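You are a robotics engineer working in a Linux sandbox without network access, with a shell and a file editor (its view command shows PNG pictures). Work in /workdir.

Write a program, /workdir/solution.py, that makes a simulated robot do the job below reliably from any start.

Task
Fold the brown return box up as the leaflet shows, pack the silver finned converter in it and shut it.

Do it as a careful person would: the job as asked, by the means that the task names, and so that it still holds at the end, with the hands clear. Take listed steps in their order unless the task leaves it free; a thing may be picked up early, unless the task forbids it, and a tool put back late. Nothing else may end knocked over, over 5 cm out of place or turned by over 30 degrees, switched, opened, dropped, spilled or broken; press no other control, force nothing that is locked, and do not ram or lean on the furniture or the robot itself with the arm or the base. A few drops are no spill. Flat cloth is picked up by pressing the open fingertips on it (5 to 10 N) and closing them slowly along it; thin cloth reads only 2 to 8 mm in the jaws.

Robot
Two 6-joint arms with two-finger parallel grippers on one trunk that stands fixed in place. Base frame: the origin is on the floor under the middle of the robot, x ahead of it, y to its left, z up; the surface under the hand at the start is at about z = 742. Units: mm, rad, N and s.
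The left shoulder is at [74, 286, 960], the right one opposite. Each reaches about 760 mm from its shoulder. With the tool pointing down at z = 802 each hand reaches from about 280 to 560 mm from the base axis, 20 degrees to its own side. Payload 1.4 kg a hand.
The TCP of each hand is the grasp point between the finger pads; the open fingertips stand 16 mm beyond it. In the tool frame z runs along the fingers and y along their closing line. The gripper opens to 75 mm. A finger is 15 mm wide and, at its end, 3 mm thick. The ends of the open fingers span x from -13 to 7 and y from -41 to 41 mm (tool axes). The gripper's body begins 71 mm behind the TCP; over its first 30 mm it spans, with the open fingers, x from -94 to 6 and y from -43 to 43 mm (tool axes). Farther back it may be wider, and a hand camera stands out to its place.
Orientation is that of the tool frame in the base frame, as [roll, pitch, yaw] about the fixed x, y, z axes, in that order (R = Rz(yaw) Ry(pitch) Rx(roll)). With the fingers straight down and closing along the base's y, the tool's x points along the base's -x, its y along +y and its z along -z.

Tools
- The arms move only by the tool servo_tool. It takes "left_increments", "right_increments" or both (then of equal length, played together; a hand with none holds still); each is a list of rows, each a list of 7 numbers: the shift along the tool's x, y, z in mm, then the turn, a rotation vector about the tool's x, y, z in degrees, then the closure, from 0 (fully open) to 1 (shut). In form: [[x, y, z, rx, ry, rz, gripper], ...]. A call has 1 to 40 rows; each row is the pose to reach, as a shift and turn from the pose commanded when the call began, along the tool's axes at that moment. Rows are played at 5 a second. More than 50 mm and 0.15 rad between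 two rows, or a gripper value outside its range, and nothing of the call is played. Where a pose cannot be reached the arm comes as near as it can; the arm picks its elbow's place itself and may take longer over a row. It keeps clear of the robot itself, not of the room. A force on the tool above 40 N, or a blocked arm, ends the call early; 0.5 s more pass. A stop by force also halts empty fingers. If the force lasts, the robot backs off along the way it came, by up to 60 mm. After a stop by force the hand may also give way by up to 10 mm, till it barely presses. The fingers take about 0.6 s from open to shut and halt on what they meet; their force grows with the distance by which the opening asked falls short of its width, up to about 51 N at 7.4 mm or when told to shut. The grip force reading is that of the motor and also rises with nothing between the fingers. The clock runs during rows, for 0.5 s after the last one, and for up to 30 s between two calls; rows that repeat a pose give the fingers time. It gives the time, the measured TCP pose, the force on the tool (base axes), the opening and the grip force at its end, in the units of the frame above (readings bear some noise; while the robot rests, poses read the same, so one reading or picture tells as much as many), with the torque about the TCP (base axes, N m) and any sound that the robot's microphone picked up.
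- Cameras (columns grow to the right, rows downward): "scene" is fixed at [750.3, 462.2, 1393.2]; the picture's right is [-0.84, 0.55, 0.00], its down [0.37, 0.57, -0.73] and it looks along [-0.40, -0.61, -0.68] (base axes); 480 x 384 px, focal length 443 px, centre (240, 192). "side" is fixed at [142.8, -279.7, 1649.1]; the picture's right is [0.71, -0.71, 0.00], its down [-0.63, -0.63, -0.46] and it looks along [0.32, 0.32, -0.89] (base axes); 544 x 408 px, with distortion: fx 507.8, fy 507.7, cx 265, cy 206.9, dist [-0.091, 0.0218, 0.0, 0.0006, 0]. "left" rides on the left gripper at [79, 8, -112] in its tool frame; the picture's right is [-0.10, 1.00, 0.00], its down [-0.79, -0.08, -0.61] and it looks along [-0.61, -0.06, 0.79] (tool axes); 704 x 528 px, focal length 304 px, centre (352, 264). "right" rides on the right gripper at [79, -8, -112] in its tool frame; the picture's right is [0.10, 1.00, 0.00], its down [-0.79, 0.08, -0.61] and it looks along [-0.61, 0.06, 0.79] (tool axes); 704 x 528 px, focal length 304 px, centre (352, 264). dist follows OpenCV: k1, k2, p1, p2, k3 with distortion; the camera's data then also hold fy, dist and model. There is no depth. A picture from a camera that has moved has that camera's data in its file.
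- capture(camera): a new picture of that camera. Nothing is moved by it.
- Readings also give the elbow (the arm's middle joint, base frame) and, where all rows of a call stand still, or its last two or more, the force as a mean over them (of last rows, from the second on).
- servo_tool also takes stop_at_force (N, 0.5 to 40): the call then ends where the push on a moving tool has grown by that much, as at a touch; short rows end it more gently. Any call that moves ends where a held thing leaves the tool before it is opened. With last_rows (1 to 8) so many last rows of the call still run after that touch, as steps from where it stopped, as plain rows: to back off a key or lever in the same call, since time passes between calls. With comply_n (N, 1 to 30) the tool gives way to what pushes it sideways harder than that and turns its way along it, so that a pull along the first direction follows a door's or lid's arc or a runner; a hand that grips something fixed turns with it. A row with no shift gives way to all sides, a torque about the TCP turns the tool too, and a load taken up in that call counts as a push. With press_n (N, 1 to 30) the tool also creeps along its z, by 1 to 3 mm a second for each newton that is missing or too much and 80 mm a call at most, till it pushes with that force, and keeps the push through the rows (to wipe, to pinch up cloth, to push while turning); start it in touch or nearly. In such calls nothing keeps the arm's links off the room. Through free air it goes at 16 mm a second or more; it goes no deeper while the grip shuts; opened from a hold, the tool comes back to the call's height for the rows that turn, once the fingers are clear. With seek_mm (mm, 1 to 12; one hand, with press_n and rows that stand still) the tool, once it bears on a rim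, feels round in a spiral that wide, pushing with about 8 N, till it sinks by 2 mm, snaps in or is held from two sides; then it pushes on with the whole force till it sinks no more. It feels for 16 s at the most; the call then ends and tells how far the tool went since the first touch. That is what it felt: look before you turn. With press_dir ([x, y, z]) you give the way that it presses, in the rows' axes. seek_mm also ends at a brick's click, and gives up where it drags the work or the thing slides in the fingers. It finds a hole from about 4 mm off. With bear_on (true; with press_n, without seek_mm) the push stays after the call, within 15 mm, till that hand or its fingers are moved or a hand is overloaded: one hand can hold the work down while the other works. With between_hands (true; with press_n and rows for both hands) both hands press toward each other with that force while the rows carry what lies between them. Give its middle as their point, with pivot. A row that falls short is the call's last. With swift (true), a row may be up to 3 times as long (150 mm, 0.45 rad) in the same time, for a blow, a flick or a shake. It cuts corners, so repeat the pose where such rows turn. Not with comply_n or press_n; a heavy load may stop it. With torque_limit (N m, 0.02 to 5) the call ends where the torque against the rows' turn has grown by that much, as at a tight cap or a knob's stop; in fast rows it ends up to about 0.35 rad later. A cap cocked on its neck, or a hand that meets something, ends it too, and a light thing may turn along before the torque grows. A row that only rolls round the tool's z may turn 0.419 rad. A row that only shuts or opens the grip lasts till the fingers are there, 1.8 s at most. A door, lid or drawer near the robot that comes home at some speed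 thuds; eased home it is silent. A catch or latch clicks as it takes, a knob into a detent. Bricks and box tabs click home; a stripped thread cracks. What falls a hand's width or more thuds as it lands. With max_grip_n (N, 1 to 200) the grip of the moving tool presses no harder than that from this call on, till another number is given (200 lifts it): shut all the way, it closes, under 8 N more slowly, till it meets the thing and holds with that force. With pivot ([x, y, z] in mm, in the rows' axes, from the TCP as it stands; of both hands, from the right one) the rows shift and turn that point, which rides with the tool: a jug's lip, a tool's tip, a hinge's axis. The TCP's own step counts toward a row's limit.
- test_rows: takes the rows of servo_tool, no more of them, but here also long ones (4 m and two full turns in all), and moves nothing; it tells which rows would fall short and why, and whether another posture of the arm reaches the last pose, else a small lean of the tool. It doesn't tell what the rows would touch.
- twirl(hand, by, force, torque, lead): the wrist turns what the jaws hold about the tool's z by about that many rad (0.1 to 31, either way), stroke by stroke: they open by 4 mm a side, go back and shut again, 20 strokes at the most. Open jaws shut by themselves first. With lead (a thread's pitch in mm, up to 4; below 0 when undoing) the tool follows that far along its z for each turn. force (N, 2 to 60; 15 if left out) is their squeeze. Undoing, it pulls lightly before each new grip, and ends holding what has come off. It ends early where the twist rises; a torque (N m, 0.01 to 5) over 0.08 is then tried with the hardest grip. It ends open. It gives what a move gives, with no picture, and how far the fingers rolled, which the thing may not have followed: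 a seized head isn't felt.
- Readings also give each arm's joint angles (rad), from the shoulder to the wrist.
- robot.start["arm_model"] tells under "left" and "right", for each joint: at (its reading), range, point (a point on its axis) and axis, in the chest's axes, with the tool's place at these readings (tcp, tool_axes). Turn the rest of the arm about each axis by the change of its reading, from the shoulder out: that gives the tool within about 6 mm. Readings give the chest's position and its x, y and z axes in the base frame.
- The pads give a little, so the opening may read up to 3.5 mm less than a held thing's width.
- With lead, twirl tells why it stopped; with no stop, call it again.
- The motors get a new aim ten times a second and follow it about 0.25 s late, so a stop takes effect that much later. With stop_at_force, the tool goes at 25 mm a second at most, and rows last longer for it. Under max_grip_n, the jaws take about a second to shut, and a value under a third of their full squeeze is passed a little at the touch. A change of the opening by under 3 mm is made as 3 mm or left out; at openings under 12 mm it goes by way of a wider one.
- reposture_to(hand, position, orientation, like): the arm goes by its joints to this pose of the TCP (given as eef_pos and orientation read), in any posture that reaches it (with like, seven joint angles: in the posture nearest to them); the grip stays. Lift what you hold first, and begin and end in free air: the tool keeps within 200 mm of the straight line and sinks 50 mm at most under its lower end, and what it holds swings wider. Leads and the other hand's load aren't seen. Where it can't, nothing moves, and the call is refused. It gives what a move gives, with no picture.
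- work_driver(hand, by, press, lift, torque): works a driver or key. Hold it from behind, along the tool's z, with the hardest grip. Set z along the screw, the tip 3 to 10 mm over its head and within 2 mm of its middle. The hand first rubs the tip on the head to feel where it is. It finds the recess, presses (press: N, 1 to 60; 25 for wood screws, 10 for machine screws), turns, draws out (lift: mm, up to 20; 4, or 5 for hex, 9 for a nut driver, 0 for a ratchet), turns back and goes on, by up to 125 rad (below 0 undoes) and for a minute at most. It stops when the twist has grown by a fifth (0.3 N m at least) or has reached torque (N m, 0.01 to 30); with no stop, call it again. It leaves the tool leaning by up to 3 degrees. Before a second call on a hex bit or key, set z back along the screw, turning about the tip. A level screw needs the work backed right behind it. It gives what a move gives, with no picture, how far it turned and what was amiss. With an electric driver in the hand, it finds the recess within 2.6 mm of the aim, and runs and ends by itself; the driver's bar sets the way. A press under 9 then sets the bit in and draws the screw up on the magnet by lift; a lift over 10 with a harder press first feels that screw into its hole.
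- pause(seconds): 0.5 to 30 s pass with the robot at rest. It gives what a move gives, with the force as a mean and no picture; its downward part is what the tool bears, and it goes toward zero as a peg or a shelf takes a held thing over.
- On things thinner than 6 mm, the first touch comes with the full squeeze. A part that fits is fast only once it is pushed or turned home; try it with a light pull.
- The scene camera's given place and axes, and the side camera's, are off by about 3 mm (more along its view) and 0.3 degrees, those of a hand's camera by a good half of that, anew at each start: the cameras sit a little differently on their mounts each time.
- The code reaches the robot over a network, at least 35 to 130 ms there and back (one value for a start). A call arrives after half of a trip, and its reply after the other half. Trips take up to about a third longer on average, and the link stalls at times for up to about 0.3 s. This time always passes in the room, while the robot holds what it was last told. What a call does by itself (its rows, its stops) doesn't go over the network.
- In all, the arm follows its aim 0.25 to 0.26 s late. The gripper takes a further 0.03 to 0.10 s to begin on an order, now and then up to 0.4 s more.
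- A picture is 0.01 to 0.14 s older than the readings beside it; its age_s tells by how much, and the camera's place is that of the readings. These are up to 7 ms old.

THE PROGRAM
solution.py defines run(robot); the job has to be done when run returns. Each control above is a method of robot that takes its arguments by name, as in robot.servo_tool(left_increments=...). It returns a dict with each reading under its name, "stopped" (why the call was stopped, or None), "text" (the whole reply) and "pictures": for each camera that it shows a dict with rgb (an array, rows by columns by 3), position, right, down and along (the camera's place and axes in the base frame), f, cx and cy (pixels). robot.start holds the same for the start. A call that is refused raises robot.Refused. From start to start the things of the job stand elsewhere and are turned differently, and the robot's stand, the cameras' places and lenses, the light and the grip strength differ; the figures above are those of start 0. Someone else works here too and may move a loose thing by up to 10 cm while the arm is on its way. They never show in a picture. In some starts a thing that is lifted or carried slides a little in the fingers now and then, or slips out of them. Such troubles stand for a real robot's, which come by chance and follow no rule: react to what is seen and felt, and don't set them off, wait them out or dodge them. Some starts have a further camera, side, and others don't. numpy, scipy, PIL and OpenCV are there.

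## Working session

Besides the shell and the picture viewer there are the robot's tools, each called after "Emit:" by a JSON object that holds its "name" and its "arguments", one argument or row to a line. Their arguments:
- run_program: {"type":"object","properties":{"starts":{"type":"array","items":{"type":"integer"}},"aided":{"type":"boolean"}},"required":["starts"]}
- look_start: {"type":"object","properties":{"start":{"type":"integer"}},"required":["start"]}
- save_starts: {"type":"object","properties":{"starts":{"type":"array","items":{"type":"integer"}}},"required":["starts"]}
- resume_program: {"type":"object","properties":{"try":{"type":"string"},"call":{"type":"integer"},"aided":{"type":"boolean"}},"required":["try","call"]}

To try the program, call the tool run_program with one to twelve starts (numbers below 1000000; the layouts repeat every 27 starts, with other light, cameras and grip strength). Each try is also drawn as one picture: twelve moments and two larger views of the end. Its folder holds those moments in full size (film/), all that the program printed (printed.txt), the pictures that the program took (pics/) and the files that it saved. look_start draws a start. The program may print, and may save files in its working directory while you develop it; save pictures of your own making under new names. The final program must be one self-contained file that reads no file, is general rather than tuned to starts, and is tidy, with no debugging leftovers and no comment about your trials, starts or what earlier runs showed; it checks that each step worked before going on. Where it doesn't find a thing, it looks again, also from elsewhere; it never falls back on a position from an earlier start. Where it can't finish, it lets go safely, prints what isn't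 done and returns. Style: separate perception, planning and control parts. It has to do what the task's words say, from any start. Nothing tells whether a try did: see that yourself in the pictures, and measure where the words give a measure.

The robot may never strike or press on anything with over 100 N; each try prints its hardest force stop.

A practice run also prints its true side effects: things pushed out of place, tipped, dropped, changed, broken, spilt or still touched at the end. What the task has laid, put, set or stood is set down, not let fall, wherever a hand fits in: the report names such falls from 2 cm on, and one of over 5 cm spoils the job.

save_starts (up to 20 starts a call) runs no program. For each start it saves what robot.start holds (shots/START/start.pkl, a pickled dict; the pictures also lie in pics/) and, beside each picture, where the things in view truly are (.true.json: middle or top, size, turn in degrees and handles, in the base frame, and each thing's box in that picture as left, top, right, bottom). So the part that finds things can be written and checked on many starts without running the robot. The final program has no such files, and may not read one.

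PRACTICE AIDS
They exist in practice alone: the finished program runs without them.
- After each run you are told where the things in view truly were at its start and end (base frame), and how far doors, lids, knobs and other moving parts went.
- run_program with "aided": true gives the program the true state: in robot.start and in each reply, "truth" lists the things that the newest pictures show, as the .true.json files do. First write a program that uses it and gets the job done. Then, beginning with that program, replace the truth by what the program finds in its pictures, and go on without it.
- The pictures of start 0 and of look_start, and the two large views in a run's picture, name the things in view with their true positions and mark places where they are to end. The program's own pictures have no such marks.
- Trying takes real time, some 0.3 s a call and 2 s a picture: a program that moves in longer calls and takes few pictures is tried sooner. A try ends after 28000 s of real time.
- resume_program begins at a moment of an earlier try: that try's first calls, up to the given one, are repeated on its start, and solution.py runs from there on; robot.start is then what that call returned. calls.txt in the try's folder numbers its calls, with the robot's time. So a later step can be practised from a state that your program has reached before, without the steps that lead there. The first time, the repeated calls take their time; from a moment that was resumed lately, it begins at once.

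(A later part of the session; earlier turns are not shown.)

Emit:
{"name": "run_program", "arguments": {
  "starts": [276,284,290,292,293,294,295,296]
}}

```text
start 276: the program ran to its end; ended at 1274 s after 572 calls; force stops 0; side effects: none; picture: runs/085_start276/film.png
truly, at the start (base frame, mm): brown return box middle [496.0, 118.0, 741.0], turned -121.0 degrees; silver finned converter middle [385.0, -67.0, 753.0], turned 74.0 degrees; brown return box inside top [497.0, 117.0, 743.0], turned -121.0 degrees; grey finger guard middle [379.0, -385.0, 746.0], turned -92.0 degrees; brown return box inner wall middle [399.0, 176.0, 741.0], turned to 0.0 degrees (shut 90.0, open 0.0); new fan middle [495.0, -510.0, 754.0], turned -86.0 degrees; brown return box wall top middle [418.0, 165.0, 741.0], turned to -0.0 degrees (shut 90.0, open 0.0); brown return box front wall middle [437.0, 153.0, 741.0], turned to -0.0 degrees (shut 90.0, open 0.0); brown return box left front ear middle [488.0, 240.0, 741.0], turned to -0.0 degrees (shut 90.0, open 0.0); blue charger middle [504.0, -335.0, 795.0], turned -90.0 degrees; brown return box right front ear middle [384.0, 68.0, 741.0], turned to -0.0 degrees (shut 90.0, open 0.0); white dust filter middle [379.0, -285.0, 747.0], turned -87.0 degrees; brown return box left side middle [548.0, 204.0, 741.0], turned to 0.0 degrees (shut 90.0, open 0.0); brown return box right side middle [444.0, 32.0, 741.0], turned to 0.0 degrees (shut 90.0, open 0.0); brown return box back wall middle [554.0, 83.0, 741.0], turned to 0.0 degrees (shut 90.0, open 0.0); black test lead middle [495.0, 473.0, 744.0]
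truly, at the end (base frame, mm): brown return box middle [386.0, 97.0, 741.0], turned -4.0 degrees; silver finned converter middle [382.0, 97.0, 755.0], turned -3.0 degrees; brown return box inside top [386.0, 99.0, 743.0], turned -4.0 degrees; brown return box wall top middle [383.0, 51.0, 779.0], turned to 94.1 degrees (shut 90.0, open 0.0); brown return box front wall middle [383.0, 48.0, 761.0], turned to 89.2 degrees (shut 90.0, open 0.0); burnt fan middle [379.0, -180.0, 754.0], turned -96.0 degrees; brown return box left back ear middle [329.0, 147.0, 760.0], turned to 89.2 degrees (shut 90.0, open 0.0); brown return box left front ear middle [325.0, 55.0, 760.0], turned to 89.5 degrees (shut 90.0, open 0.0); brown return box back wall middle [389.0, 147.0, 761.0], turned to 86.8 degrees (shut 90.0, open 0.0); brown return box inner wall middle [383.0, 55.0, 760.0], turned to 84.9 degrees (shut 90.0, open 0.0); brown return box lid flap middle [383.0, 59.0, 763.0], turned to 84.8 degrees (shut 90.0, open 0.0); brown return box right front ear middle [441.0, 48.0, 760.0], turned to 89.5 degrees (shut 90.0, open 0.0); brown return box lid middle [386.0, 104.0, 778.0], turned to 94.4 degrees (shut 90.0, open 0.0); brown return box right back ear middle [448.0, 139.0, 760.0], turned to 89.2 degrees (shut 90.0, open 0.0); brown return box left lid wing middle [310.0, 107.0, 765.0], turned to 93.9 degrees (shut 90.0, open 0.0); brown return box left side middle [304.0, 102.0, 761.0], turned to 89.5 degrees (shut 90.0, open 0.0)
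truly, parts that move: brown return box inner wall turns from 90 (shut) to 0 (open) degrees: 0 at the start, 0 to 110 on the way, 84.9 at the end; brown return box wall top turns from 90 (shut) to 0 (open) degrees: -0 at the start, -0 to 98.7 on the way, 94.1 at the end; brown return box front wall turns from 90 (shut) to 0 (open) degrees: -0 at the start, -0 to 92.5 on the way, 89.2 at the end; brown return box left front ear turns from 90 (shut) to 0 (open) degrees: -0 at the start, -0.5 to 158.8 on the way, 89.5 at the end; brown return box right front ear turns from 90 (shut) to 0 (open) degrees: -0 at the start, -2.7 to 159.1 on the way, 89.5 at the end; brown return box left side turns from 90 (shut) to 0 (open) degrees: 0 at the start, 0 to 134.4 on the way, 89.5 at the end; brown return box right side turns from 90 (shut) to 0 (open) degrees: 0 at the start, 0 to 135.7 on the way, 89.5 at the end; brown return box back wall turns from 90 (shut) to 0 (open) degrees: 0 at the start, -13.4 to 90.9 on the way, 86.8 at the end
The box is folded, packed and shut.

start 284: the program ran to its end; ended at 1284 s after 608 calls; force stops 1, the hardest at 40 N; side effects: none; picture: runs/085_start284/film.png
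truly, at the start (base frame, mm): brown return box middle [395.0, 137.0, 741.0], turned -62.0 degrees; silver finned converter middle [234.0, -39.0, 752.0], turned -4.0 degrees; brown return box inside top [397.0, 137.0, 743.0], turned -62.0 degrees; brown return box left side middle [348.0, 226.0, 741.0], turned to 0.0 degrees (shut 90.0, open 0.0); brown return box left front ear middle [287.0, 193.0, 741.0], turned to -0.0 degrees (shut 90.0, open 0.0); brown return box left back ear middle [408.0, 257.0, 741.0], turned to 0.0 degrees (shut 90.0, open 0.0); brown return box front wall middle [335.0, 105.0, 741.0], turned to -0.0 degrees (shut 90.0, open 0.0); brown return box wall top middle [315.0, 94.0, 741.0], turned to -0.0 degrees (shut 90.0, open 0.0); brown return box back wall middle [456.0, 169.0, 741.0], turned to 0.0 degrees (shut 90.0, open 0.0); brown return box inner wall middle [296.0, 84.0, 741.0], turned to 0.0 degrees (shut 90.0, open 0.0); brown return box left lid wing middle [471.0, 279.0, 741.0], turned to 0.0 degrees (shut 90.0, open 0.0); burnt fan middle [229.0, -179.0, 754.0], turned -96.0 degrees; tray middle [360.0, -160.0, 754.0], turned -90.0 degrees; brown return box right front ear middle [381.0, 16.0, 741.0], turned to -0.0 degrees (shut 90.0, open 0.0); brown return box lid middle [511.0, 198.0, 741.0], turned to 0.0 degrees (shut 90.0, open 0.0); brown return box right side middle [442.0, 48.0, 741.0], turned to 0.0 degrees (shut 90.0, open 0.0)
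truly, at the end (base frame, mm): brown return box middle [370.0, 80.0, 741.0], turned -4.0 degrees; silver finned converter middle [366.0, 76.0, 755.0], turned -2.0 degrees; brown return box inside top [370.0, 82.0, 743.0], turned -4.0 degrees; brown return box wall top middle [367.0, 34.0, 779.0], turned to 92.9 degrees (shut 90.0, open 0.0); brown return box front wall middle [367.0, 31.0, 761.0], turned to 89.2 degrees (shut 90.0, open 0.0); tray middle [360.0, -160.0, 754.0], turned -90.0 degrees; brown return box left front ear middle [309.0, 38.0, 760.0], turned to 89.5 degrees (shut 90.0, open 0.0); brown return box lid flap middle [368.0, 43.0, 764.0], turned to 85.7 degrees (shut 90.0, open 0.0); brown return box inner wall middle [367.0, 38.0, 760.0], turned to 86.0 degrees (shut 90.0, open 0.0); brown return box left back ear middle [314.0, 130.0, 760.0], turned to 89.2 degrees (shut 90.0, open 0.0); brown return box back wall middle [373.0, 130.0, 761.0], turned to 86.7 degrees (shut 90.0, open 0.0); brown return box lid middle [371.0, 87.0, 779.0], turned to 93.5 degrees (shut 90.0, open 0.0); burnt fan middle [229.0, -179.0, 754.0], turned -96.0 degrees; brown return box left lid wing middle [294.0, 90.0, 766.0], turned to 93.4 degrees (shut 90.0, open 0.0); brown return box left side middle [289.0, 86.0, 761.0], turned to 90.0 degrees (shut 90.0, open 0.0); brown return box right lid wing middle [447.0, 80.0, 766.0], turned to 93.4 degrees (shut 90.0, open 0.0)
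truly, parts that move: brown return box left side turns from 90 (shut) to 0 (open) degrees: 0 at the start, 0 to 135 on the way, 90 at the end; brown return box left front ear turns from 90 (shut) to 0 (open) degrees: -0 at the start, -1.5 to 158.8 on the way, 89.5 at the end; brown return box left back ear turns from 90 (shut) to 0 (open) degrees: 0 at the start, -105.5 to 172.1 on the way, 89.2 at the end; brown return box front wall turns from 90 (shut) to 0 (open) degrees: -0 at the start, -0 to 93.3 on the way, 89.2 at the end; brown return box wall top turns from 90 (shut) to 0 (open) degrees: -0 at the start, -0 to 97.5 on the way, 92.9 at the end; brown return box back wall turns from 90 (shut) to 0 (open) degrees: 0 at the start, -9.9 to 90.9 on the way, 86.7 at the end; brown return box inner wall turns from 90 (shut) to 0 (open) degrees: 0 at the start, 0 to 108.6 on the way, 86 at the end; brown return box left lid wing turns from 90 (shut) to 0 (open) degrees: 0 at the start, 0 to 172 on the way, 93.4 at the end
The box is folded, packed and shut.

start 290: the program ran to its end; ended at 1236 s after 575 calls; force stops 0; side effects: none; picture: runs/085_start290/film.png
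truly, at the start (base frame, mm): brown return box middle [334.0, 124.0, 741.0], turned -128.0 degrees; silver finned converter middle [241.0, -81.0, 752.0], turned 21.0 degrees; brown return box inside top [336.0, 123.0, 743.0], turned -128.0 degrees; brown return box left front ear middle [341.0, 246.0, 741.0], turned to -0.0 degrees (shut 90.0, open 0.0); brown return box right back ear middle [326.0, 3.0, 741.0], turned to 0.0 degrees (shut 90.0, open 0.0); brown return box right side middle [272.0, 45.0, 741.0], turned to 0.0 degrees (shut 90.0, open 0.0); brown return box left side middle [396.0, 203.0, 741.0], turned to 0.0 degrees (shut 90.0, open 0.0); brown return box right lid wing middle [384.0, -29.0, 741.0], turned to 0.0 degrees (shut 90.0, open 0.0); black test lead middle [344.0, 423.0, 744.0]; brown return box right front ear middle [218.0, 87.0, 741.0], turned to -0.0 degrees (shut 90.0, open 0.0); brown return box wall top middle [263.0, 180.0, 741.0], turned to -0.0 degrees (shut 90.0, open 0.0); brown return box front wall middle [280.0, 166.0, 741.0], turned to -0.0 degrees (shut 90.0, open 0.0); brown return box inner wall middle [245.0, 193.0, 741.0], turned to 0.0 degrees (shut 90.0, open 0.0); brown return box back wall middle [388.0, 82.0, 741.0], turned to 0.0 degrees (shut 90.0, open 0.0); brown return box left back ear middle [449.0, 162.0, 741.0], turned to 0.0 degrees (shut 90.0, open 0.0); brown return box lid middle [438.0, 43.0, 741.0], turned to 0.0 degrees (shut 90.0, open 0.0)
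truly, at the end (base frame, mm): brown return box middle [354.0, 77.0, 741.0], turned -4.0 degrees; silver finned converter middle [356.0, 75.0, 755.0], turned -4.0 degrees; brown return box inside top [354.0, 79.0, 743.0], turned -4.0 degrees; brown return box wall top middle [351.0, 31.0, 779.0], turned to 94.2 degrees (shut 90.0, open 0.0); brown return box front wall middle [350.0, 28.0, 761.0], turned to 89.2 degrees (shut 90.0, open 0.0); brown return box lid flap middle [351.0, 39.0, 766.0], turned to 86.2 degrees (shut 90.0, open 0.0); brown return box inner wall middle [351.0, 35.0, 760.0], turned to 84.7 degrees (shut 90.0, open 0.0); brown return box left front ear middle [293.0, 35.0, 760.0], turned to 89.5 degrees (shut 90.0, open 0.0); brown return box left back ear middle [298.0, 127.0, 760.0], turned to 89.2 degrees (shut 90.0, open 0.0); brown return box back wall middle [358.0, 127.0, 761.0], turned to 86.6 degrees (shut 90.0, open 0.0); brown return box right front ear middle [409.0, 27.0, 760.0], turned to 89.5 degrees (shut 90.0, open 0.0); tray middle [360.0, -210.0, 754.0], turned -90.0 degrees; brown return box lid middle [355.0, 84.0, 780.0], turned to 92.8 degrees (shut 90.0, open 0.0); brown return box right back ear middle [417.0, 118.0, 760.0], turned to 89.2 degrees (shut 90.0, open 0.0); brown return box left lid wing middle [278.0, 87.0, 767.0], turned to 93.8 degrees (shut 90.0, open 0.0); burnt fan middle [229.0, -229.0, 754.0], turned -96.0 degrees
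truly, parts that move: brown return box left front ear turns from 90 (shut) to 0 (open) degrees: -0 at the start, -1 to 159.2 on the way, 89.5 at the end; brown return box right back ear turns from 90 (shut) to 0 (open) degrees: 0 at the start, -128.7 to 172.1 on the way, 89.2 at the end; brown return box right side turns from 90 (shut) to 0 (open) degrees: 0 at the start, 0 to 135.7 on the way, 89.6 at the end; brown return box left side turns from 90 (shut) to 0 (open) degrees: 0 at the start, 0 to 134.7 on the way, 90.1 at the end; brown return box right lid wing turns from 90 (shut) to 0 (open) degrees: 0 at the start, 0 to 172 on the way, 93.7 at the end; brown return box right front ear turns from 90 (shut) to 0 (open) degrees: -0 at the start, -2.7 to 159 on the way, 89.5 at the end; brown return box wall top turns from 90 (shut) to 0 (open) degrees: -0 at the start, -0 to 98.2 on the way, 94.2 at the end; brown return box front wall turns from 90 (shut) to 0 (open) degrees: -0 at the start, -0 to 92.9 on the way, 89.2 at the end
The box is folded, packed and shut.

start 292: the program ran to its end; ended at 1304 s after 591 calls; force stops 0; side effects: none; picture: runs/085_start292/film.png
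truly, at the start (base frame, mm): brown return box middle [327.0, 199.0, 741.0], turned -94.0 degrees; silver finned converter middle [462.0, -30.0, 752.0], turned -116.0 degrees; brown return box inside top [329.0, 199.0, 743.0], turned -94.0 degrees; blue charger middle [354.0, -335.0, 795.0], turned -90.0 degrees; brown return box left side middle [334.0, 300.0, 741.0], turned to 0.0 degrees (shut 90.0, open 0.0); brown return box left back ear middle [401.0, 295.0, 741.0], turned to 0.0 degrees (shut 90.0, open 0.0); grey finger guard middle [229.0, -385.0, 746.0], turned -92.0 degrees; brown return box left front ear middle [265.0, 304.0, 741.0], turned to -0.0 degrees (shut 90.0, open 0.0); brown return box left lid wing middle [466.0, 280.0, 741.0], turned to 0.0 degrees (shut 90.0, open 0.0); white dust filter middle [229.0, -285.0, 747.0], turned -87.0 degrees; brown return box back wall middle [395.0, 195.0, 741.0], turned to 0.0 degrees (shut 90.0, open 0.0); new fan middle [345.0, -510.0, 754.0], turned -86.0 degrees; brown return box front wall middle [259.0, 204.0, 741.0], turned to -0.0 degrees (shut 90.0, open 0.0); brown return box lid middle [458.0, 190.0, 741.0], turned to 0.0 degrees (shut 90.0, open 0.0); brown return box wall top middle [237.0, 205.0, 741.0], turned to -0.0 degrees (shut 90.0, open 0.0); black test lead middle [345.0, 473.0, 744.0]
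truly, at the end (base frame, mm): brown return box middle [356.0, 5.0, 741.0], turned -8.0 degrees; silver finned converter middle [343.0, 12.0, 755.0], turned 173.0 degrees; brown return box inside top [357.0, 6.0, 743.0], turned -8.0 degrees; tray middle [360.0, -160.0, 754.0], turned -90.0 degrees; brown return box wall top middle [350.0, -41.0, 779.0], turned to 94.3 degrees (shut 90.0, open 0.0); brown return box front wall middle [349.0, -44.0, 761.0], turned to 89.2 degrees (shut 90.0, open 0.0); burnt fan middle [229.0, -180.0, 754.0], turned -96.0 degrees; brown return box inner wall middle [350.0, -37.0, 760.0], turned to 84.6 degrees (shut 90.0, open 0.0); brown return box lid flap middle [351.0, -33.0, 760.0], turned to 83.2 degrees (shut 90.0, open 0.0); brown return box left front ear middle [292.0, -33.0, 760.0], turned to 89.5 degrees (shut 90.0, open 0.0); brown return box right front ear middle [407.0, -49.0, 760.0], turned to 89.5 degrees (shut 90.0, open 0.0); brown return box left back ear middle [304.0, 59.0, 760.0], turned to 89.3 degrees (shut 90.0, open 0.0); brown return box back wall middle [363.0, 54.0, 761.0], turned to 86.9 degrees (shut 90.0, open 0.0); brown return box lid middle [357.0, 12.0, 777.0], turned to 96.0 degrees (shut 90.0, open 0.0); brown return box left lid wing middle [282.0, 21.0, 764.0], turned to 93.6 degrees (shut 90.0, open 0.0); brown return box left side middle [276.0, 16.0, 761.0], turned to 90.0 degrees (shut 90.0, open 0.0)
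truly, parts that move: brown return box left side turns from 90 (shut) to 0 (open) degrees: 0 at the start, 0 to 134.7 on the way, 90 at the end; brown return box left back ear turns from 90 (shut) to 0 (open) degrees: 0 at the start, -110.3 to 172.1 on the way, 89.3 at the end; brown return box left front ear turns from 90 (shut) to 0 (open) degrees: -0 at the start, -1.1 to 158.3 on the way, 89.5 at the end; brown return box left lid wing turns from 90 (shut) to 0 (open) degrees: 0 at the start, 0 to 172 on the way, 93.6 at the end; brown return box back wall turns from 90 (shut) to 0 (open) degrees: 0 at the start, -12.8 to 90.9 on the way, 86.9 at the end; brown return box front wall turns from 90 (shut) to 0 (open) degrees: -0 at the start, -0 to 92.3 on the way, 89.2 at the end; brown return box lid turns from 90 (shut) to 0 (open) degrees: 0 at the start, -0.1 to 96 on the way, 96 at the end; brown return box wall top turns from 90 (shut) to 0 (open) degrees: -0 at the start, -0 to 98.8 on the way, 94.3 at the end
Trying to fold up the right side: stopped in row 9 (right hand): the arm was blocked (hand on something outside); the commanded pose is now the measured one.
The box is folded, packed and shut.

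start 293: the program ran to its end; ended at 1128 s after 531 calls; force stops 0; side effects: none; picture: runs/085_start293/film.png
truly, at the start (base frame, mm): brown return box middle [329.0, 137.0, 741.0], turned -87.0 degrees; silver finned converter middle [463.0, -36.0, 752.0], turned 143.0 degrees; brown return box inside top [330.0, 137.0, 743.0], turned -87.0 degrees; brown return box left side middle [324.0, 237.0, 741.0], turned to 0.0 degrees (shut 90.0, open 0.0); brown return box left back ear middle [391.0, 240.0, 741.0], turned to 0.0 degrees (shut 90.0, open 0.0); brown return box left front ear middle [254.0, 234.0, 741.0], turned to 0.0 degrees (shut 90.0, open 0.0); brown return box back wall middle [397.0, 140.0, 741.0], turned to 0.0 degrees (shut 90.0, open 0.0); brown return box front wall middle [260.0, 134.0, 741.0], turned to -0.0 degrees (shut 90.0, open 0.0); brown return box left lid wing middle [457.0, 234.0, 741.0], turned to 0.0 degrees (shut 90.0, open 0.0); brown return box wall top middle [238.0, 132.0, 741.0], turned to -0.0 degrees (shut 90.0, open 0.0); brown return box inner wall middle [216.0, 131.0, 741.0], turned to -0.0 degrees (shut 90.0, open 0.0); brown return box lid middle [460.0, 143.0, 741.0], turned to 0.0 degrees (shut 90.0, open 0.0); grey finger guard middle [279.0, -385.0, 746.0], turned -92.0 degrees; brown return box right side middle [334.0, 36.0, 741.0], turned to 0.0 degrees (shut 90.0, open 0.0); blue charger middle [404.0, -335.0, 795.0], turned -90.0 degrees; brown return box right back ear middle [401.0, 40.0, 741.0], turned to 0.0 degrees (shut 90.0, open 0.0)
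truly, at the end (base frame, mm): brown return box middle [382.0, 89.0, 741.0], turned -5.0 degrees; silver finned converter middle [366.0, 89.0, 755.0], turned 177.0 degrees; brown return box inside top [383.0, 91.0, 743.0], turned -5.0 degrees; brown return box wall top middle [379.0, 43.0, 779.0], turned to 93.4 degrees (shut 90.0, open 0.0); brown return box front wall middle [378.0, 40.0, 761.0], turned to 89.2 degrees (shut 90.0, open 0.0); tray middle [410.0, -160.0, 754.0], turned -90.0 degrees; brown return box left front ear middle [321.0, 48.0, 760.0], turned to 89.5 degrees (shut 90.0, open 0.0); brown return box lid flap middle [379.0, 51.0, 764.0], turned to 85.5 degrees (shut 90.0, open 0.0); brown return box inner wall middle [379.0, 47.0, 760.0], turned to 85.5 degrees (shut 90.0, open 0.0); brown return box left back ear middle [327.0, 140.0, 760.0], turned to 89.2 degrees (shut 90.0, open 0.0); burnt fan middle [279.0, -180.0, 754.0], turned -96.0 degrees; brown return box back wall middle [387.0, 139.0, 761.0], turned to 86.7 degrees (shut 90.0, open 0.0); brown return box right front ear middle [437.0, 38.0, 761.0], turned to 89.5 degrees (shut 90.0, open 0.0); brown return box lid middle [383.0, 96.0, 779.0], turned to 93.7 degrees (shut 90.0, open 0.0); brown return box left lid wing middle [307.0, 100.0, 766.0], turned to 93.9 degrees (shut 90.0, open 0.0); brown return box right back ear middle [446.0, 130.0, 760.0], turned to 89.2 degrees (shut 90.0, open 0.0)
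truly, parts that move: brown return box left side turns from 90 (shut) to 0 (open) degrees: 0 at the start, 0 to 134.9 on the way, 89.7 at the end; brown return box left back ear turns from 90 (shut) to 0 (open) degrees: 0 at the start, -105.7 to 172.1 on the way, 89.2 at the end; brown return box left front ear turns from 90 (shut) to 0 (open) degrees: 0 at the start, -1.4 to 159.4 on the way, 89.5 at the end; brown return box back wall turns from 90 (shut) to 0 (open) degrees: 0 at the start, -11.7 to 90.8 on the way, 86.7 at the end; brown return box front wall turns from 90 (shut) to 0 (open) degrees: -0 at the start, -0 to 93.6 on the way, 89.2 at the end; brown return box left lid wing turns from 90 (shut) to 0 (open) degrees: 0 at the start, 0 to 172 on the way, 93.9 at the end; brown return box wall top turns from 90 (shut) to 0 (open) degrees: -0 at the start, -0 to 98.2 on the way, 93.4 at the end; brown return box inner wall turns from 90 (shut) to 0 (open) degrees: -0 at the start, -0 to 109.1 on the way, 85.5 at the end
Trying to fold up the right side: stopped in row 8 (right hand): the arm was blocked (hand on something outside); the commanded pose is now the measured one.
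The box is folded, packed and shut.

start 294: the program ran to its end; ended at 1198 s after 544 calls; force stops 0; side effects: none; picture: runs/085_start294/film.png
truly, at the start (base frame, mm): brown return box middle [335.0, 164.0, 741.0], turned -60.0 degrees; silver finned converter middle [403.0, -53.0, 752.0], turned -163.0 degrees; brown return box inside top [337.0, 164.0, 743.0], turned -60.0 degrees; brown return box left side middle [285.0, 251.0, 741.0], turned to 0.0 degrees (shut 90.0, open 0.0); brown return box left back ear middle [344.0, 284.0, 741.0], turned to 0.0 degrees (shut 90.0, open 0.0); grey finger guard middle [280.0, -385.0, 746.0], turned -92.0 degrees; brown return box back wall middle [394.0, 198.0, 741.0], turned to 0.0 degrees (shut 90.0, open 0.0); brown return box left front ear middle [225.0, 216.0, 741.0], turned to -0.0 degrees (shut 90.0, open 0.0); blue charger middle [405.0, -335.0, 795.0], turned -90.0 degrees; brown return box left lid wing middle [406.0, 308.0, 741.0], turned to 0.0 degrees (shut 90.0, open 0.0); brown return box front wall middle [276.0, 129.0, 741.0], turned to -0.0 degrees (shut 90.0, open 0.0); brown return box lid middle [449.0, 229.0, 741.0], turned to 0.0 degrees (shut 90.0, open 0.0); white dust filter middle [280.0, -285.0, 747.0], turned -87.0 degrees; brown return box wall top middle [257.0, 118.0, 741.0], turned to -0.0 degrees (shut 90.0, open 0.0); new fan middle [395.0, -509.0, 754.0], turned -86.0 degrees; brown return box inner wall middle [238.0, 107.0, 741.0], turned to 0.0 degrees (shut 90.0, open 0.0)
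truly, at the end (base frame, mm): brown return box middle [391.0, 89.0, 741.0], turned -4.0 degrees; silver finned converter middle [372.0, 87.0, 755.0], turned 176.0 degrees; brown return box inside top [391.0, 90.0, 743.0], turned -4.0 degrees; brown return box wall top middle [387.0, 43.0, 779.0], turned to 94.7 degrees (shut 90.0, open 0.0); brown return box front wall middle [387.0, 40.0, 761.0], turned to 89.2 degrees (shut 90.0, open 0.0); brown return box left front ear middle [330.0, 47.0, 760.0], turned to 89.5 degrees (shut 90.0, open 0.0); tray middle [410.0, -160.0, 754.0], turned -90.0 degrees; brown return box inner wall middle [387.0, 47.0, 760.0], turned to 84.3 degrees (shut 90.0, open 0.0); brown return box lid flap middle [388.0, 51.0, 761.0], turned to 83.8 degrees (shut 90.0, open 0.0); brown return box left back ear middle [335.0, 139.0, 760.0], turned to 89.3 degrees (shut 90.0, open 0.0); burnt fan middle [279.0, -179.0, 754.0], turned -96.0 degrees; brown return box back wall middle [394.0, 139.0, 761.0], turned to 86.9 degrees (shut 90.0, open 0.0); brown return box right front ear middle [445.0, 39.0, 760.0], turned to 89.5 degrees (shut 90.0, open 0.0); brown return box lid middle [391.0, 96.0, 778.0], turned to 95.5 degrees (shut 90.0, open 0.0); brown return box right back ear middle [454.0, 130.0, 760.0], turned to 89.2 degrees (shut 90.0, open 0.0); brown return box left lid wing middle [315.0, 100.0, 764.0], turned to 93.6 degrees (shut 90.0, open 0.0)
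truly, parts that move: brown return box left side turns from 90 (shut) to 0 (open) degrees: 0 at the start, 0 to 134.9 on the way, 90.5 at the end; brown return box left back ear turns from 90 (shut) to 0 (open) degrees: 0 at the start, -106 to 172.1 on the way, 89.3 at the end; brown return box back wall turns from 90 (shut) to 0 (open) degrees: 0 at the start, -11.8 to 90.8 on the way, 86.9 at the end; brown return box left front ear turns from 90 (shut) to 0 (open) degrees: -0 at the start, -1.4 to 159.2 on the way, 89.5 at the end; brown return box left lid wing turns from 90 (shut) to 0 (open) degrees: 0 at the start, 0 to 172 on the way, 93.6 at the end; brown return box front wall turns from 90 (shut) to 0 (open) degrees: -0 at the start, -0 to 94.9 on the way, 89.2 at the end; brown return box lid turns from 90 (shut) to 0 (open) degrees: 0 at the start, -0.8 to 95.5 on the way, 95.5 at the end; brown return box wall top turns from 90 (shut) to 0 (open) degrees: -0 at the start, -0 to 94.7 on the way, 94.7 at the end
The box is folded, packed and shut.

start 295: the program ran to its end; ended at 1205 s after 555 calls; force stops 1, the hardest at 40 N; side effects: none; picture: runs/085_start295/film.png
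truly, at the start (base frame, mm): brown return box middle [390.0, 11.0, 741.0], turned -102.0 degrees; silver finned converter middle [369.0, -142.0, 752.0], turned -13.0 degrees; brown return box inside top [392.0, 10.0, 743.0], turned -102.0 degrees; brown return box left front ear middle [343.0, 123.0, 741.0], turned to -0.0 degrees (shut 90.0, open 0.0); brown return box wall top middle [301.0, 30.0, 741.0], turned to -0.0 degrees (shut 90.0, open 0.0); brown return box front wall middle [323.0, 25.0, 741.0], turned to -0.0 degrees (shut 90.0, open 0.0); brown return box inner wall middle [280.0, 34.0, 741.0], turned to 0.0 degrees (shut 90.0, open 0.0); brown return box left side middle [411.0, 109.0, 741.0], turned to 0.0 degrees (shut 90.0, open 0.0); brown return box left back ear middle [477.0, 95.0, 741.0], turned to 0.0 degrees (shut 90.0, open 0.0); brown return box back wall middle [457.0, -4.0, 741.0], turned to 0.0 degrees (shut 90.0, open 0.0); brown return box right front ear middle [301.0, -73.0, 741.0], turned to -0.0 degrees (shut 90.0, open 0.0); brown return box right side middle [369.0, -88.0, 741.0], turned to 0.0 degrees (shut 90.0, open 0.0); burnt fan middle [329.0, -279.0, 754.0], turned -96.0 degrees; brown return box left lid wing middle [539.0, 71.0, 741.0], turned to 0.0 degrees (shut 90.0, open 0.0); brown return box lid middle [518.0, -17.0, 741.0], turned to 0.0 degrees (shut 90.0, open 0.0); brown return box right back ear middle [435.0, -102.0, 741.0], turned to 0.0 degrees (shut 90.0, open 0.0)
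truly, at the end (base frame, mm): brown return box middle [378.0, 52.0, 741.0], turned -13.0 degrees; silver finned converter middle [373.0, 50.0, 755.0], turned -12.0 degrees; brown return box inside top [378.0, 54.0, 743.0], turned -13.0 degrees; brown return box wall top middle [368.0, 7.0, 779.0], turned to 94.3 degrees (shut 90.0, open 0.0); brown return box front wall middle [367.0, 4.0, 761.0], turned to 89.2 degrees (shut 90.0, open 0.0); brown return box lid flap middle [369.0, 15.0, 767.0], turned to 87.1 degrees (shut 90.0, open 0.0); brown return box left back ear middle [329.0, 110.0, 760.0], turned to 89.2 degrees (shut 90.0, open 0.0); brown return box inner wall middle [368.0, 11.0, 760.0], turned to 84.6 degrees (shut 90.0, open 0.0); brown return box right front ear middle [424.0, -5.0, 760.0], turned to 89.5 degrees (shut 90.0, open 0.0); brown return box left front ear middle [311.0, 20.0, 760.0], turned to 89.5 degrees (shut 90.0, open 0.0); brown return box back wall middle [389.0, 101.0, 761.0], turned to 86.5 degrees (shut 90.0, open 0.0); brown return box lid middle [379.0, 59.0, 781.0], turned to 91.7 degrees (shut 90.0, open 0.0); brown return box left lid wing middle [304.0, 73.0, 768.0], turned to 93.7 degrees (shut 90.0, open 0.0); brown return box left side middle [298.0, 70.0, 761.0], turned to 90.0 degrees (shut 90.0, open 0.0); burnt fan middle [329.0, -279.0, 754.0], turned -96.0 degrees; brown return box right back ear middle [446.0, 84.0, 760.0], turned to 89.2 degrees (shut 90.0, open 0.0)
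truly, parts that move: brown return box left front ear turns from 90 (shut) to 0 (open) degrees: -0 at the start, -1.1 to 159.2 on the way, 89.5 at the end; brown return box wall top turns from 90 (shut) to 0 (open) degrees: -0 at the start, -0 to 97.9 on the way, 94.3 at the end; brown return box front wall turns from 90 (shut) to 0 (open) degrees: -0 at the start, -0 to 93.1 on the way, 89.2 at the end; brown return box inner wall turns from 90 (shut) to 0 (open) degrees: 0 at the start, 0 to 109.7 on the way, 84.6 at the end; brown return box left side turns from 90 (shut) to 0 (open) degrees: 0 at the start, 0 to 134.7 on the way, 90 at the end; brown return box left back ear turns from 90 (shut) to 0 (open) degrees: 0 at the start, -105.2 to 172.1 on the way, 89.2 at the end; brown return box back wall turns from 90 (shut) to 0 (open) degrees: 0 at the start, -12.9 to 90.8 on the way, 86.5 at the end; brown return box right front ear turns from 90 (shut) to 0 (open) degrees: -0 at the start, -5 to 159.6 on the way, 89.5 at the end
Trying to fold up the right side: stopped in row 12 (right hand): the force on the tool passed its limit at 40 N (the readings are from after the stop); the commanded pose is now the measured one.
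The box is folded, packed and shut.

start 296: the program ran to its end; ended at 1272 s after 550 calls; force stops 0; side effects: none; picture: runs/085_start296/film.png
truly, at the start (base frame, mm): brown return box middle [396.0, 202.0, 741.0], turned -121.0 degrees; silver finned converter middle [383.0, 12.0, 752.0], turned -143.0 degrees; brown return box inside top [397.0, 201.0, 743.0], turned -121.0 degrees; new fan middle [345.0, -459.0, 754.0], turned -86.0 degrees; blue charger middle [355.0, -285.0, 795.0], turned -90.0 degrees; grey finger guard middle [230.0, -335.0, 746.0], turned -92.0 degrees; brown return box inner wall middle [299.0, 260.0, 741.0], turned to 0.0 degrees (shut 90.0, open 0.0); brown return box wall top middle [318.0, 249.0, 741.0], turned to 0.0 degrees (shut 90.0, open 0.0); brown return box front wall middle [337.0, 237.0, 741.0], turned to -0.0 degrees (shut 90.0, open 0.0); brown return box right front ear middle [284.0, 152.0, 741.0], turned to -0.0 degrees (shut 90.0, open 0.0); brown return box left front ear middle [388.0, 323.0, 741.0], turned to 0.0 degrees (shut 90.0, open 0.0); brown return box right side middle [343.0, 115.0, 741.0], turned to 0.0 degrees (shut 90.0, open 0.0); brown return box left side middle [448.0, 288.0, 741.0], turned to 0.0 degrees (shut 90.0, open 0.0); white dust filter middle [230.0, -235.0, 747.0], turned -87.0 degrees; brown return box back wall middle [454.0, 166.0, 741.0], turned to -0.0 degrees (shut 90.0, open 0.0); brown return box right back ear middle [401.0, 81.0, 741.0], turned to -0.0 degrees (shut 90.0, open 0.0)
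truly, at the end (base frame, mm): brown return box middle [365.0, 137.0, 741.0], turned -3.0 degrees; silver finned converter middle [347.0, 138.0, 755.0], turned 177.0 degrees; brown return box inside top [365.0, 139.0, 743.0], turned -3.0 degrees; brown return box wall top middle [362.0, 91.0, 779.0], turned to 91.6 degrees (shut 90.0, open 0.0); tray middle [360.0, -110.0, 754.0], turned -90.0 degrees; brown return box front wall middle [362.0, 88.0, 761.0], turned to 89.2 degrees (shut 90.0, open 0.0); brown return box lid flap middle [363.0, 99.0, 766.0], turned to 86.4 degrees (shut 90.0, open 0.0); brown return box inner wall middle [362.0, 95.0, 761.0], turned to 87.3 degrees (shut 90.0, open 0.0); brown return box left front ear middle [304.0, 95.0, 760.0], turned to 89.5 degrees (shut 90.0, open 0.0); brown return box left back ear middle [308.0, 187.0, 760.0], turned to 89.2 degrees (shut 90.0, open 0.0); brown return box back wall middle [368.0, 187.0, 761.0], turned to 86.6 degrees (shut 90.0, open 0.0); brown return box right front ear middle [420.0, 88.0, 761.0], turned to 89.5 degrees (shut 90.0, open 0.0); burnt fan middle [229.0, -129.0, 754.0], turned -96.0 degrees; brown return box lid middle [365.0, 144.0, 780.0], turned to 92.6 degrees (shut 90.0, open 0.0); brown return box right back ear middle [427.0, 180.0, 760.0], turned to 89.2 degrees (shut 90.0, open 0.0); brown return box left lid wing middle [289.0, 146.0, 767.0], turned to 94.2 degrees (shut 90.0, open 0.0)
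truly, parts that move: brown return box inner wall turns from 90 (shut) to 0 (open) degrees: 0 at the start, 0 to 109.7 on the way, 87.3 at the end; brown return box wall top turns from 90 (shut) to 0 (open) degrees: 0 at the start, 0 to 98.4 on the way, 91.6 at the end; brown return box front wall turns from 90 (shut) to 0 (open) degrees: -0 at the start, -0 to 91.5 on the way, 89.2 at the end; brown return box right front ear turns from 90 (shut) to 0 (open) degrees: -0 at the start, -2 to 158.7 on the way, 89.5 at the end; brown return box left front ear turns from 90 (shut) to 0 (open) degrees: 0 at the start, -1.7 to 158.7 on the way, 89.5 at the end; brown return box right side turns from 90 (shut) to 0 (open) degrees: 0 at the start, -0.1 to 135.3 on the way, 89.4 at the end; brown return box left side turns from 90 (shut) to 0 (open) degrees: 0 at the start, 0 to 135.1 on the way, 89.5 at the end; brown return box back wall turns from 90 (shut) to 0 (open) degrees: -0 at the start, -12.8 to 90.8 on the way, 86.6 at the end
The box is folded, packed and shut.
```

View /workdir/runs/085_start292/film.png

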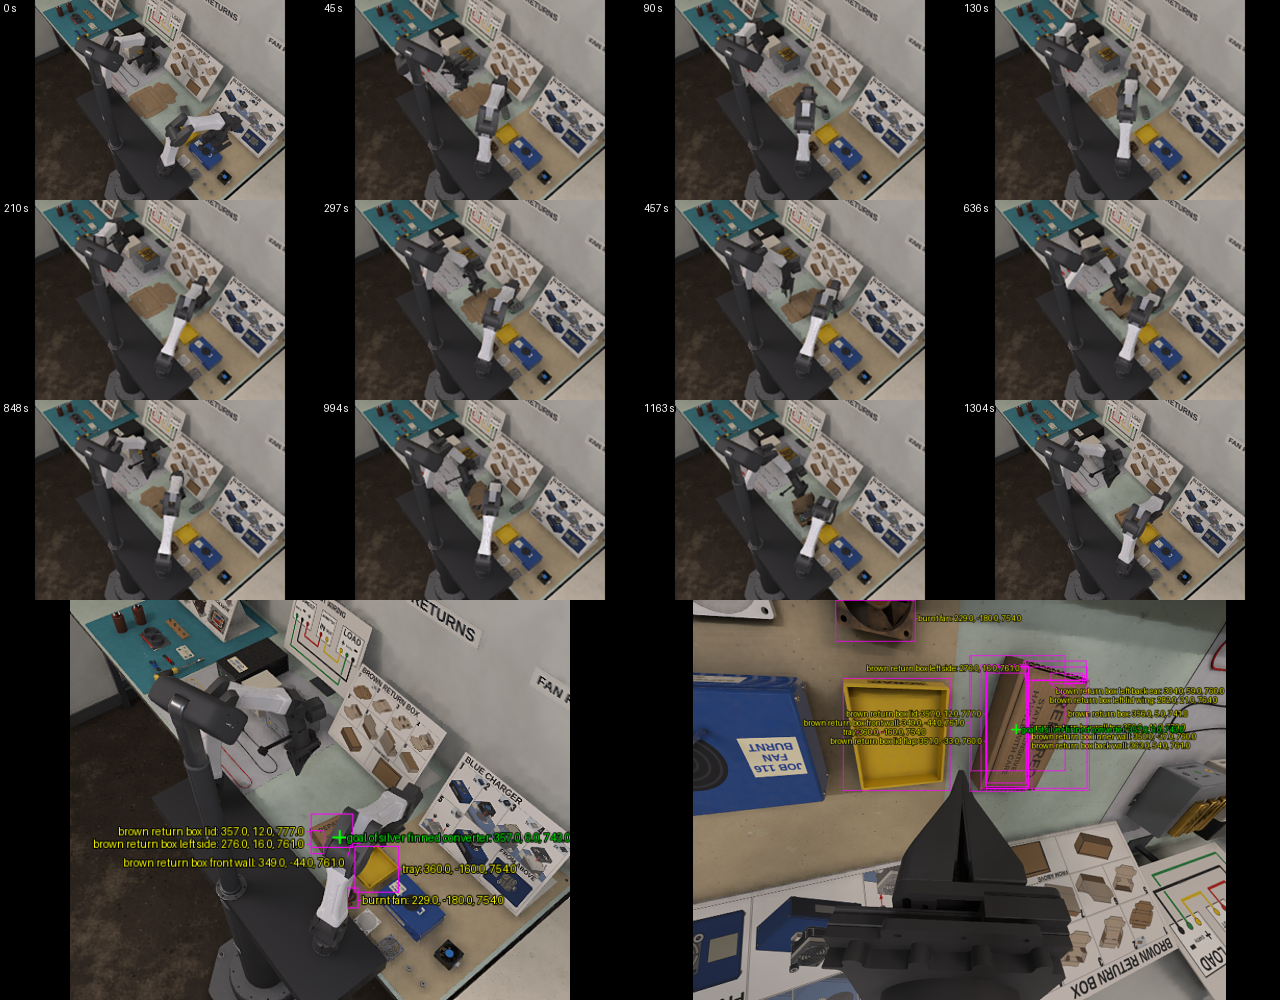

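```bash
cd /workdir; sed -n '/def play_through/,$p' src/4_control.py
```

```text
    def play_through(self, hand, path, grip=None):
        """Play the path to its end. Card that gives way in the fingers halts both arms, so both take up their aims again."""
        other = self.arms[OTHER[hand]]
        held = other.aim
        for _ in range(8):
            try:
                if held.force.any() and other.aim is not held:
                    self.play(other.hand, other.path(Stroke([held.eased(0.5), held])))
            except Slipped:
                continue
            try:
                return self.play(hand, path, grip)
            except Slipped as slip:
                path = slip.rest_of_path
        raise Trouble("the card keeps slipping in the fingers")

    def run(self, hand, *strokes):
        arm = self.arms[hand]
        for stroke in strokes:
            if stroke.within is None:
                arm.bias = np.zeros(3)
                self.play_through(hand, arm.path(stroke), stroke.grip)
            else:
                for aim in stroke.aims:
                    self.insist(arm, aim, stroke)

    def insist(self, arm, aim, stroke):
        """What the hand falls short by is added to its command, and kept for the next aim."""
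        for _ in range(stroke.tries):
            self.play_through(arm.hand, arm.path(Stroke([aim.moved(arm.bias)], 4, 0, 0.07)))
            shortfall = arm.shortfall(aim)
            if norm(shortfall) < stroke.within:
                return
            arm.bias = arm.bias + 0.8 * shortfall
            arm.bias *= min(1, 35 / norm(arm.bias))

    def hop(self, hand, aim):
        """Go to the aim through free air."""
        arm = self.arms[hand]
        arm.bias = np.zeros(3)
        for _ in range(2):
            if hand in self.adrift or norm(arm.shortfall(arm.aim)) > ASTRAY:
                self.regain(hand)
            if norm(pose_gap(aim.pose, arm.aim.pose) * POSE_WEIGHTS) > 8 or aim.opening != arm.aim.opening:
                self.play_through(hand, arm.swing(aim))

    def regain(self, hand):
        """Give a hand in free air a known command again, which a stop under load leaves in doubt."""
        arm = self.arms[hand]
        try:
            target = arm.reading
            reply = self.robot.reposture_to(hand=hand, position=target[:3, 3].tolist(),
                                            orientation=Rotation.from_matrix(target[:3, :3]).as_euler("xyz").tolist(),
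                                            like=np.insert(arm.joints, 2, 0).tolist())
        except self.robot.Refused:
            return
        arm.settle()
        self.read(reply)
        self.adrift.discard(hand)

    def view(self, hand):
        picture = self.robot.capture(camera=hand)["pictures"][hand]
        model = self.arms[hand].model
        joints = model.chain.solve(camera_pose(picture) @ inv(model.mount), self.arms[hand].joints)[0]
        return View(picture, hand, joints, model.camera(joints))
```

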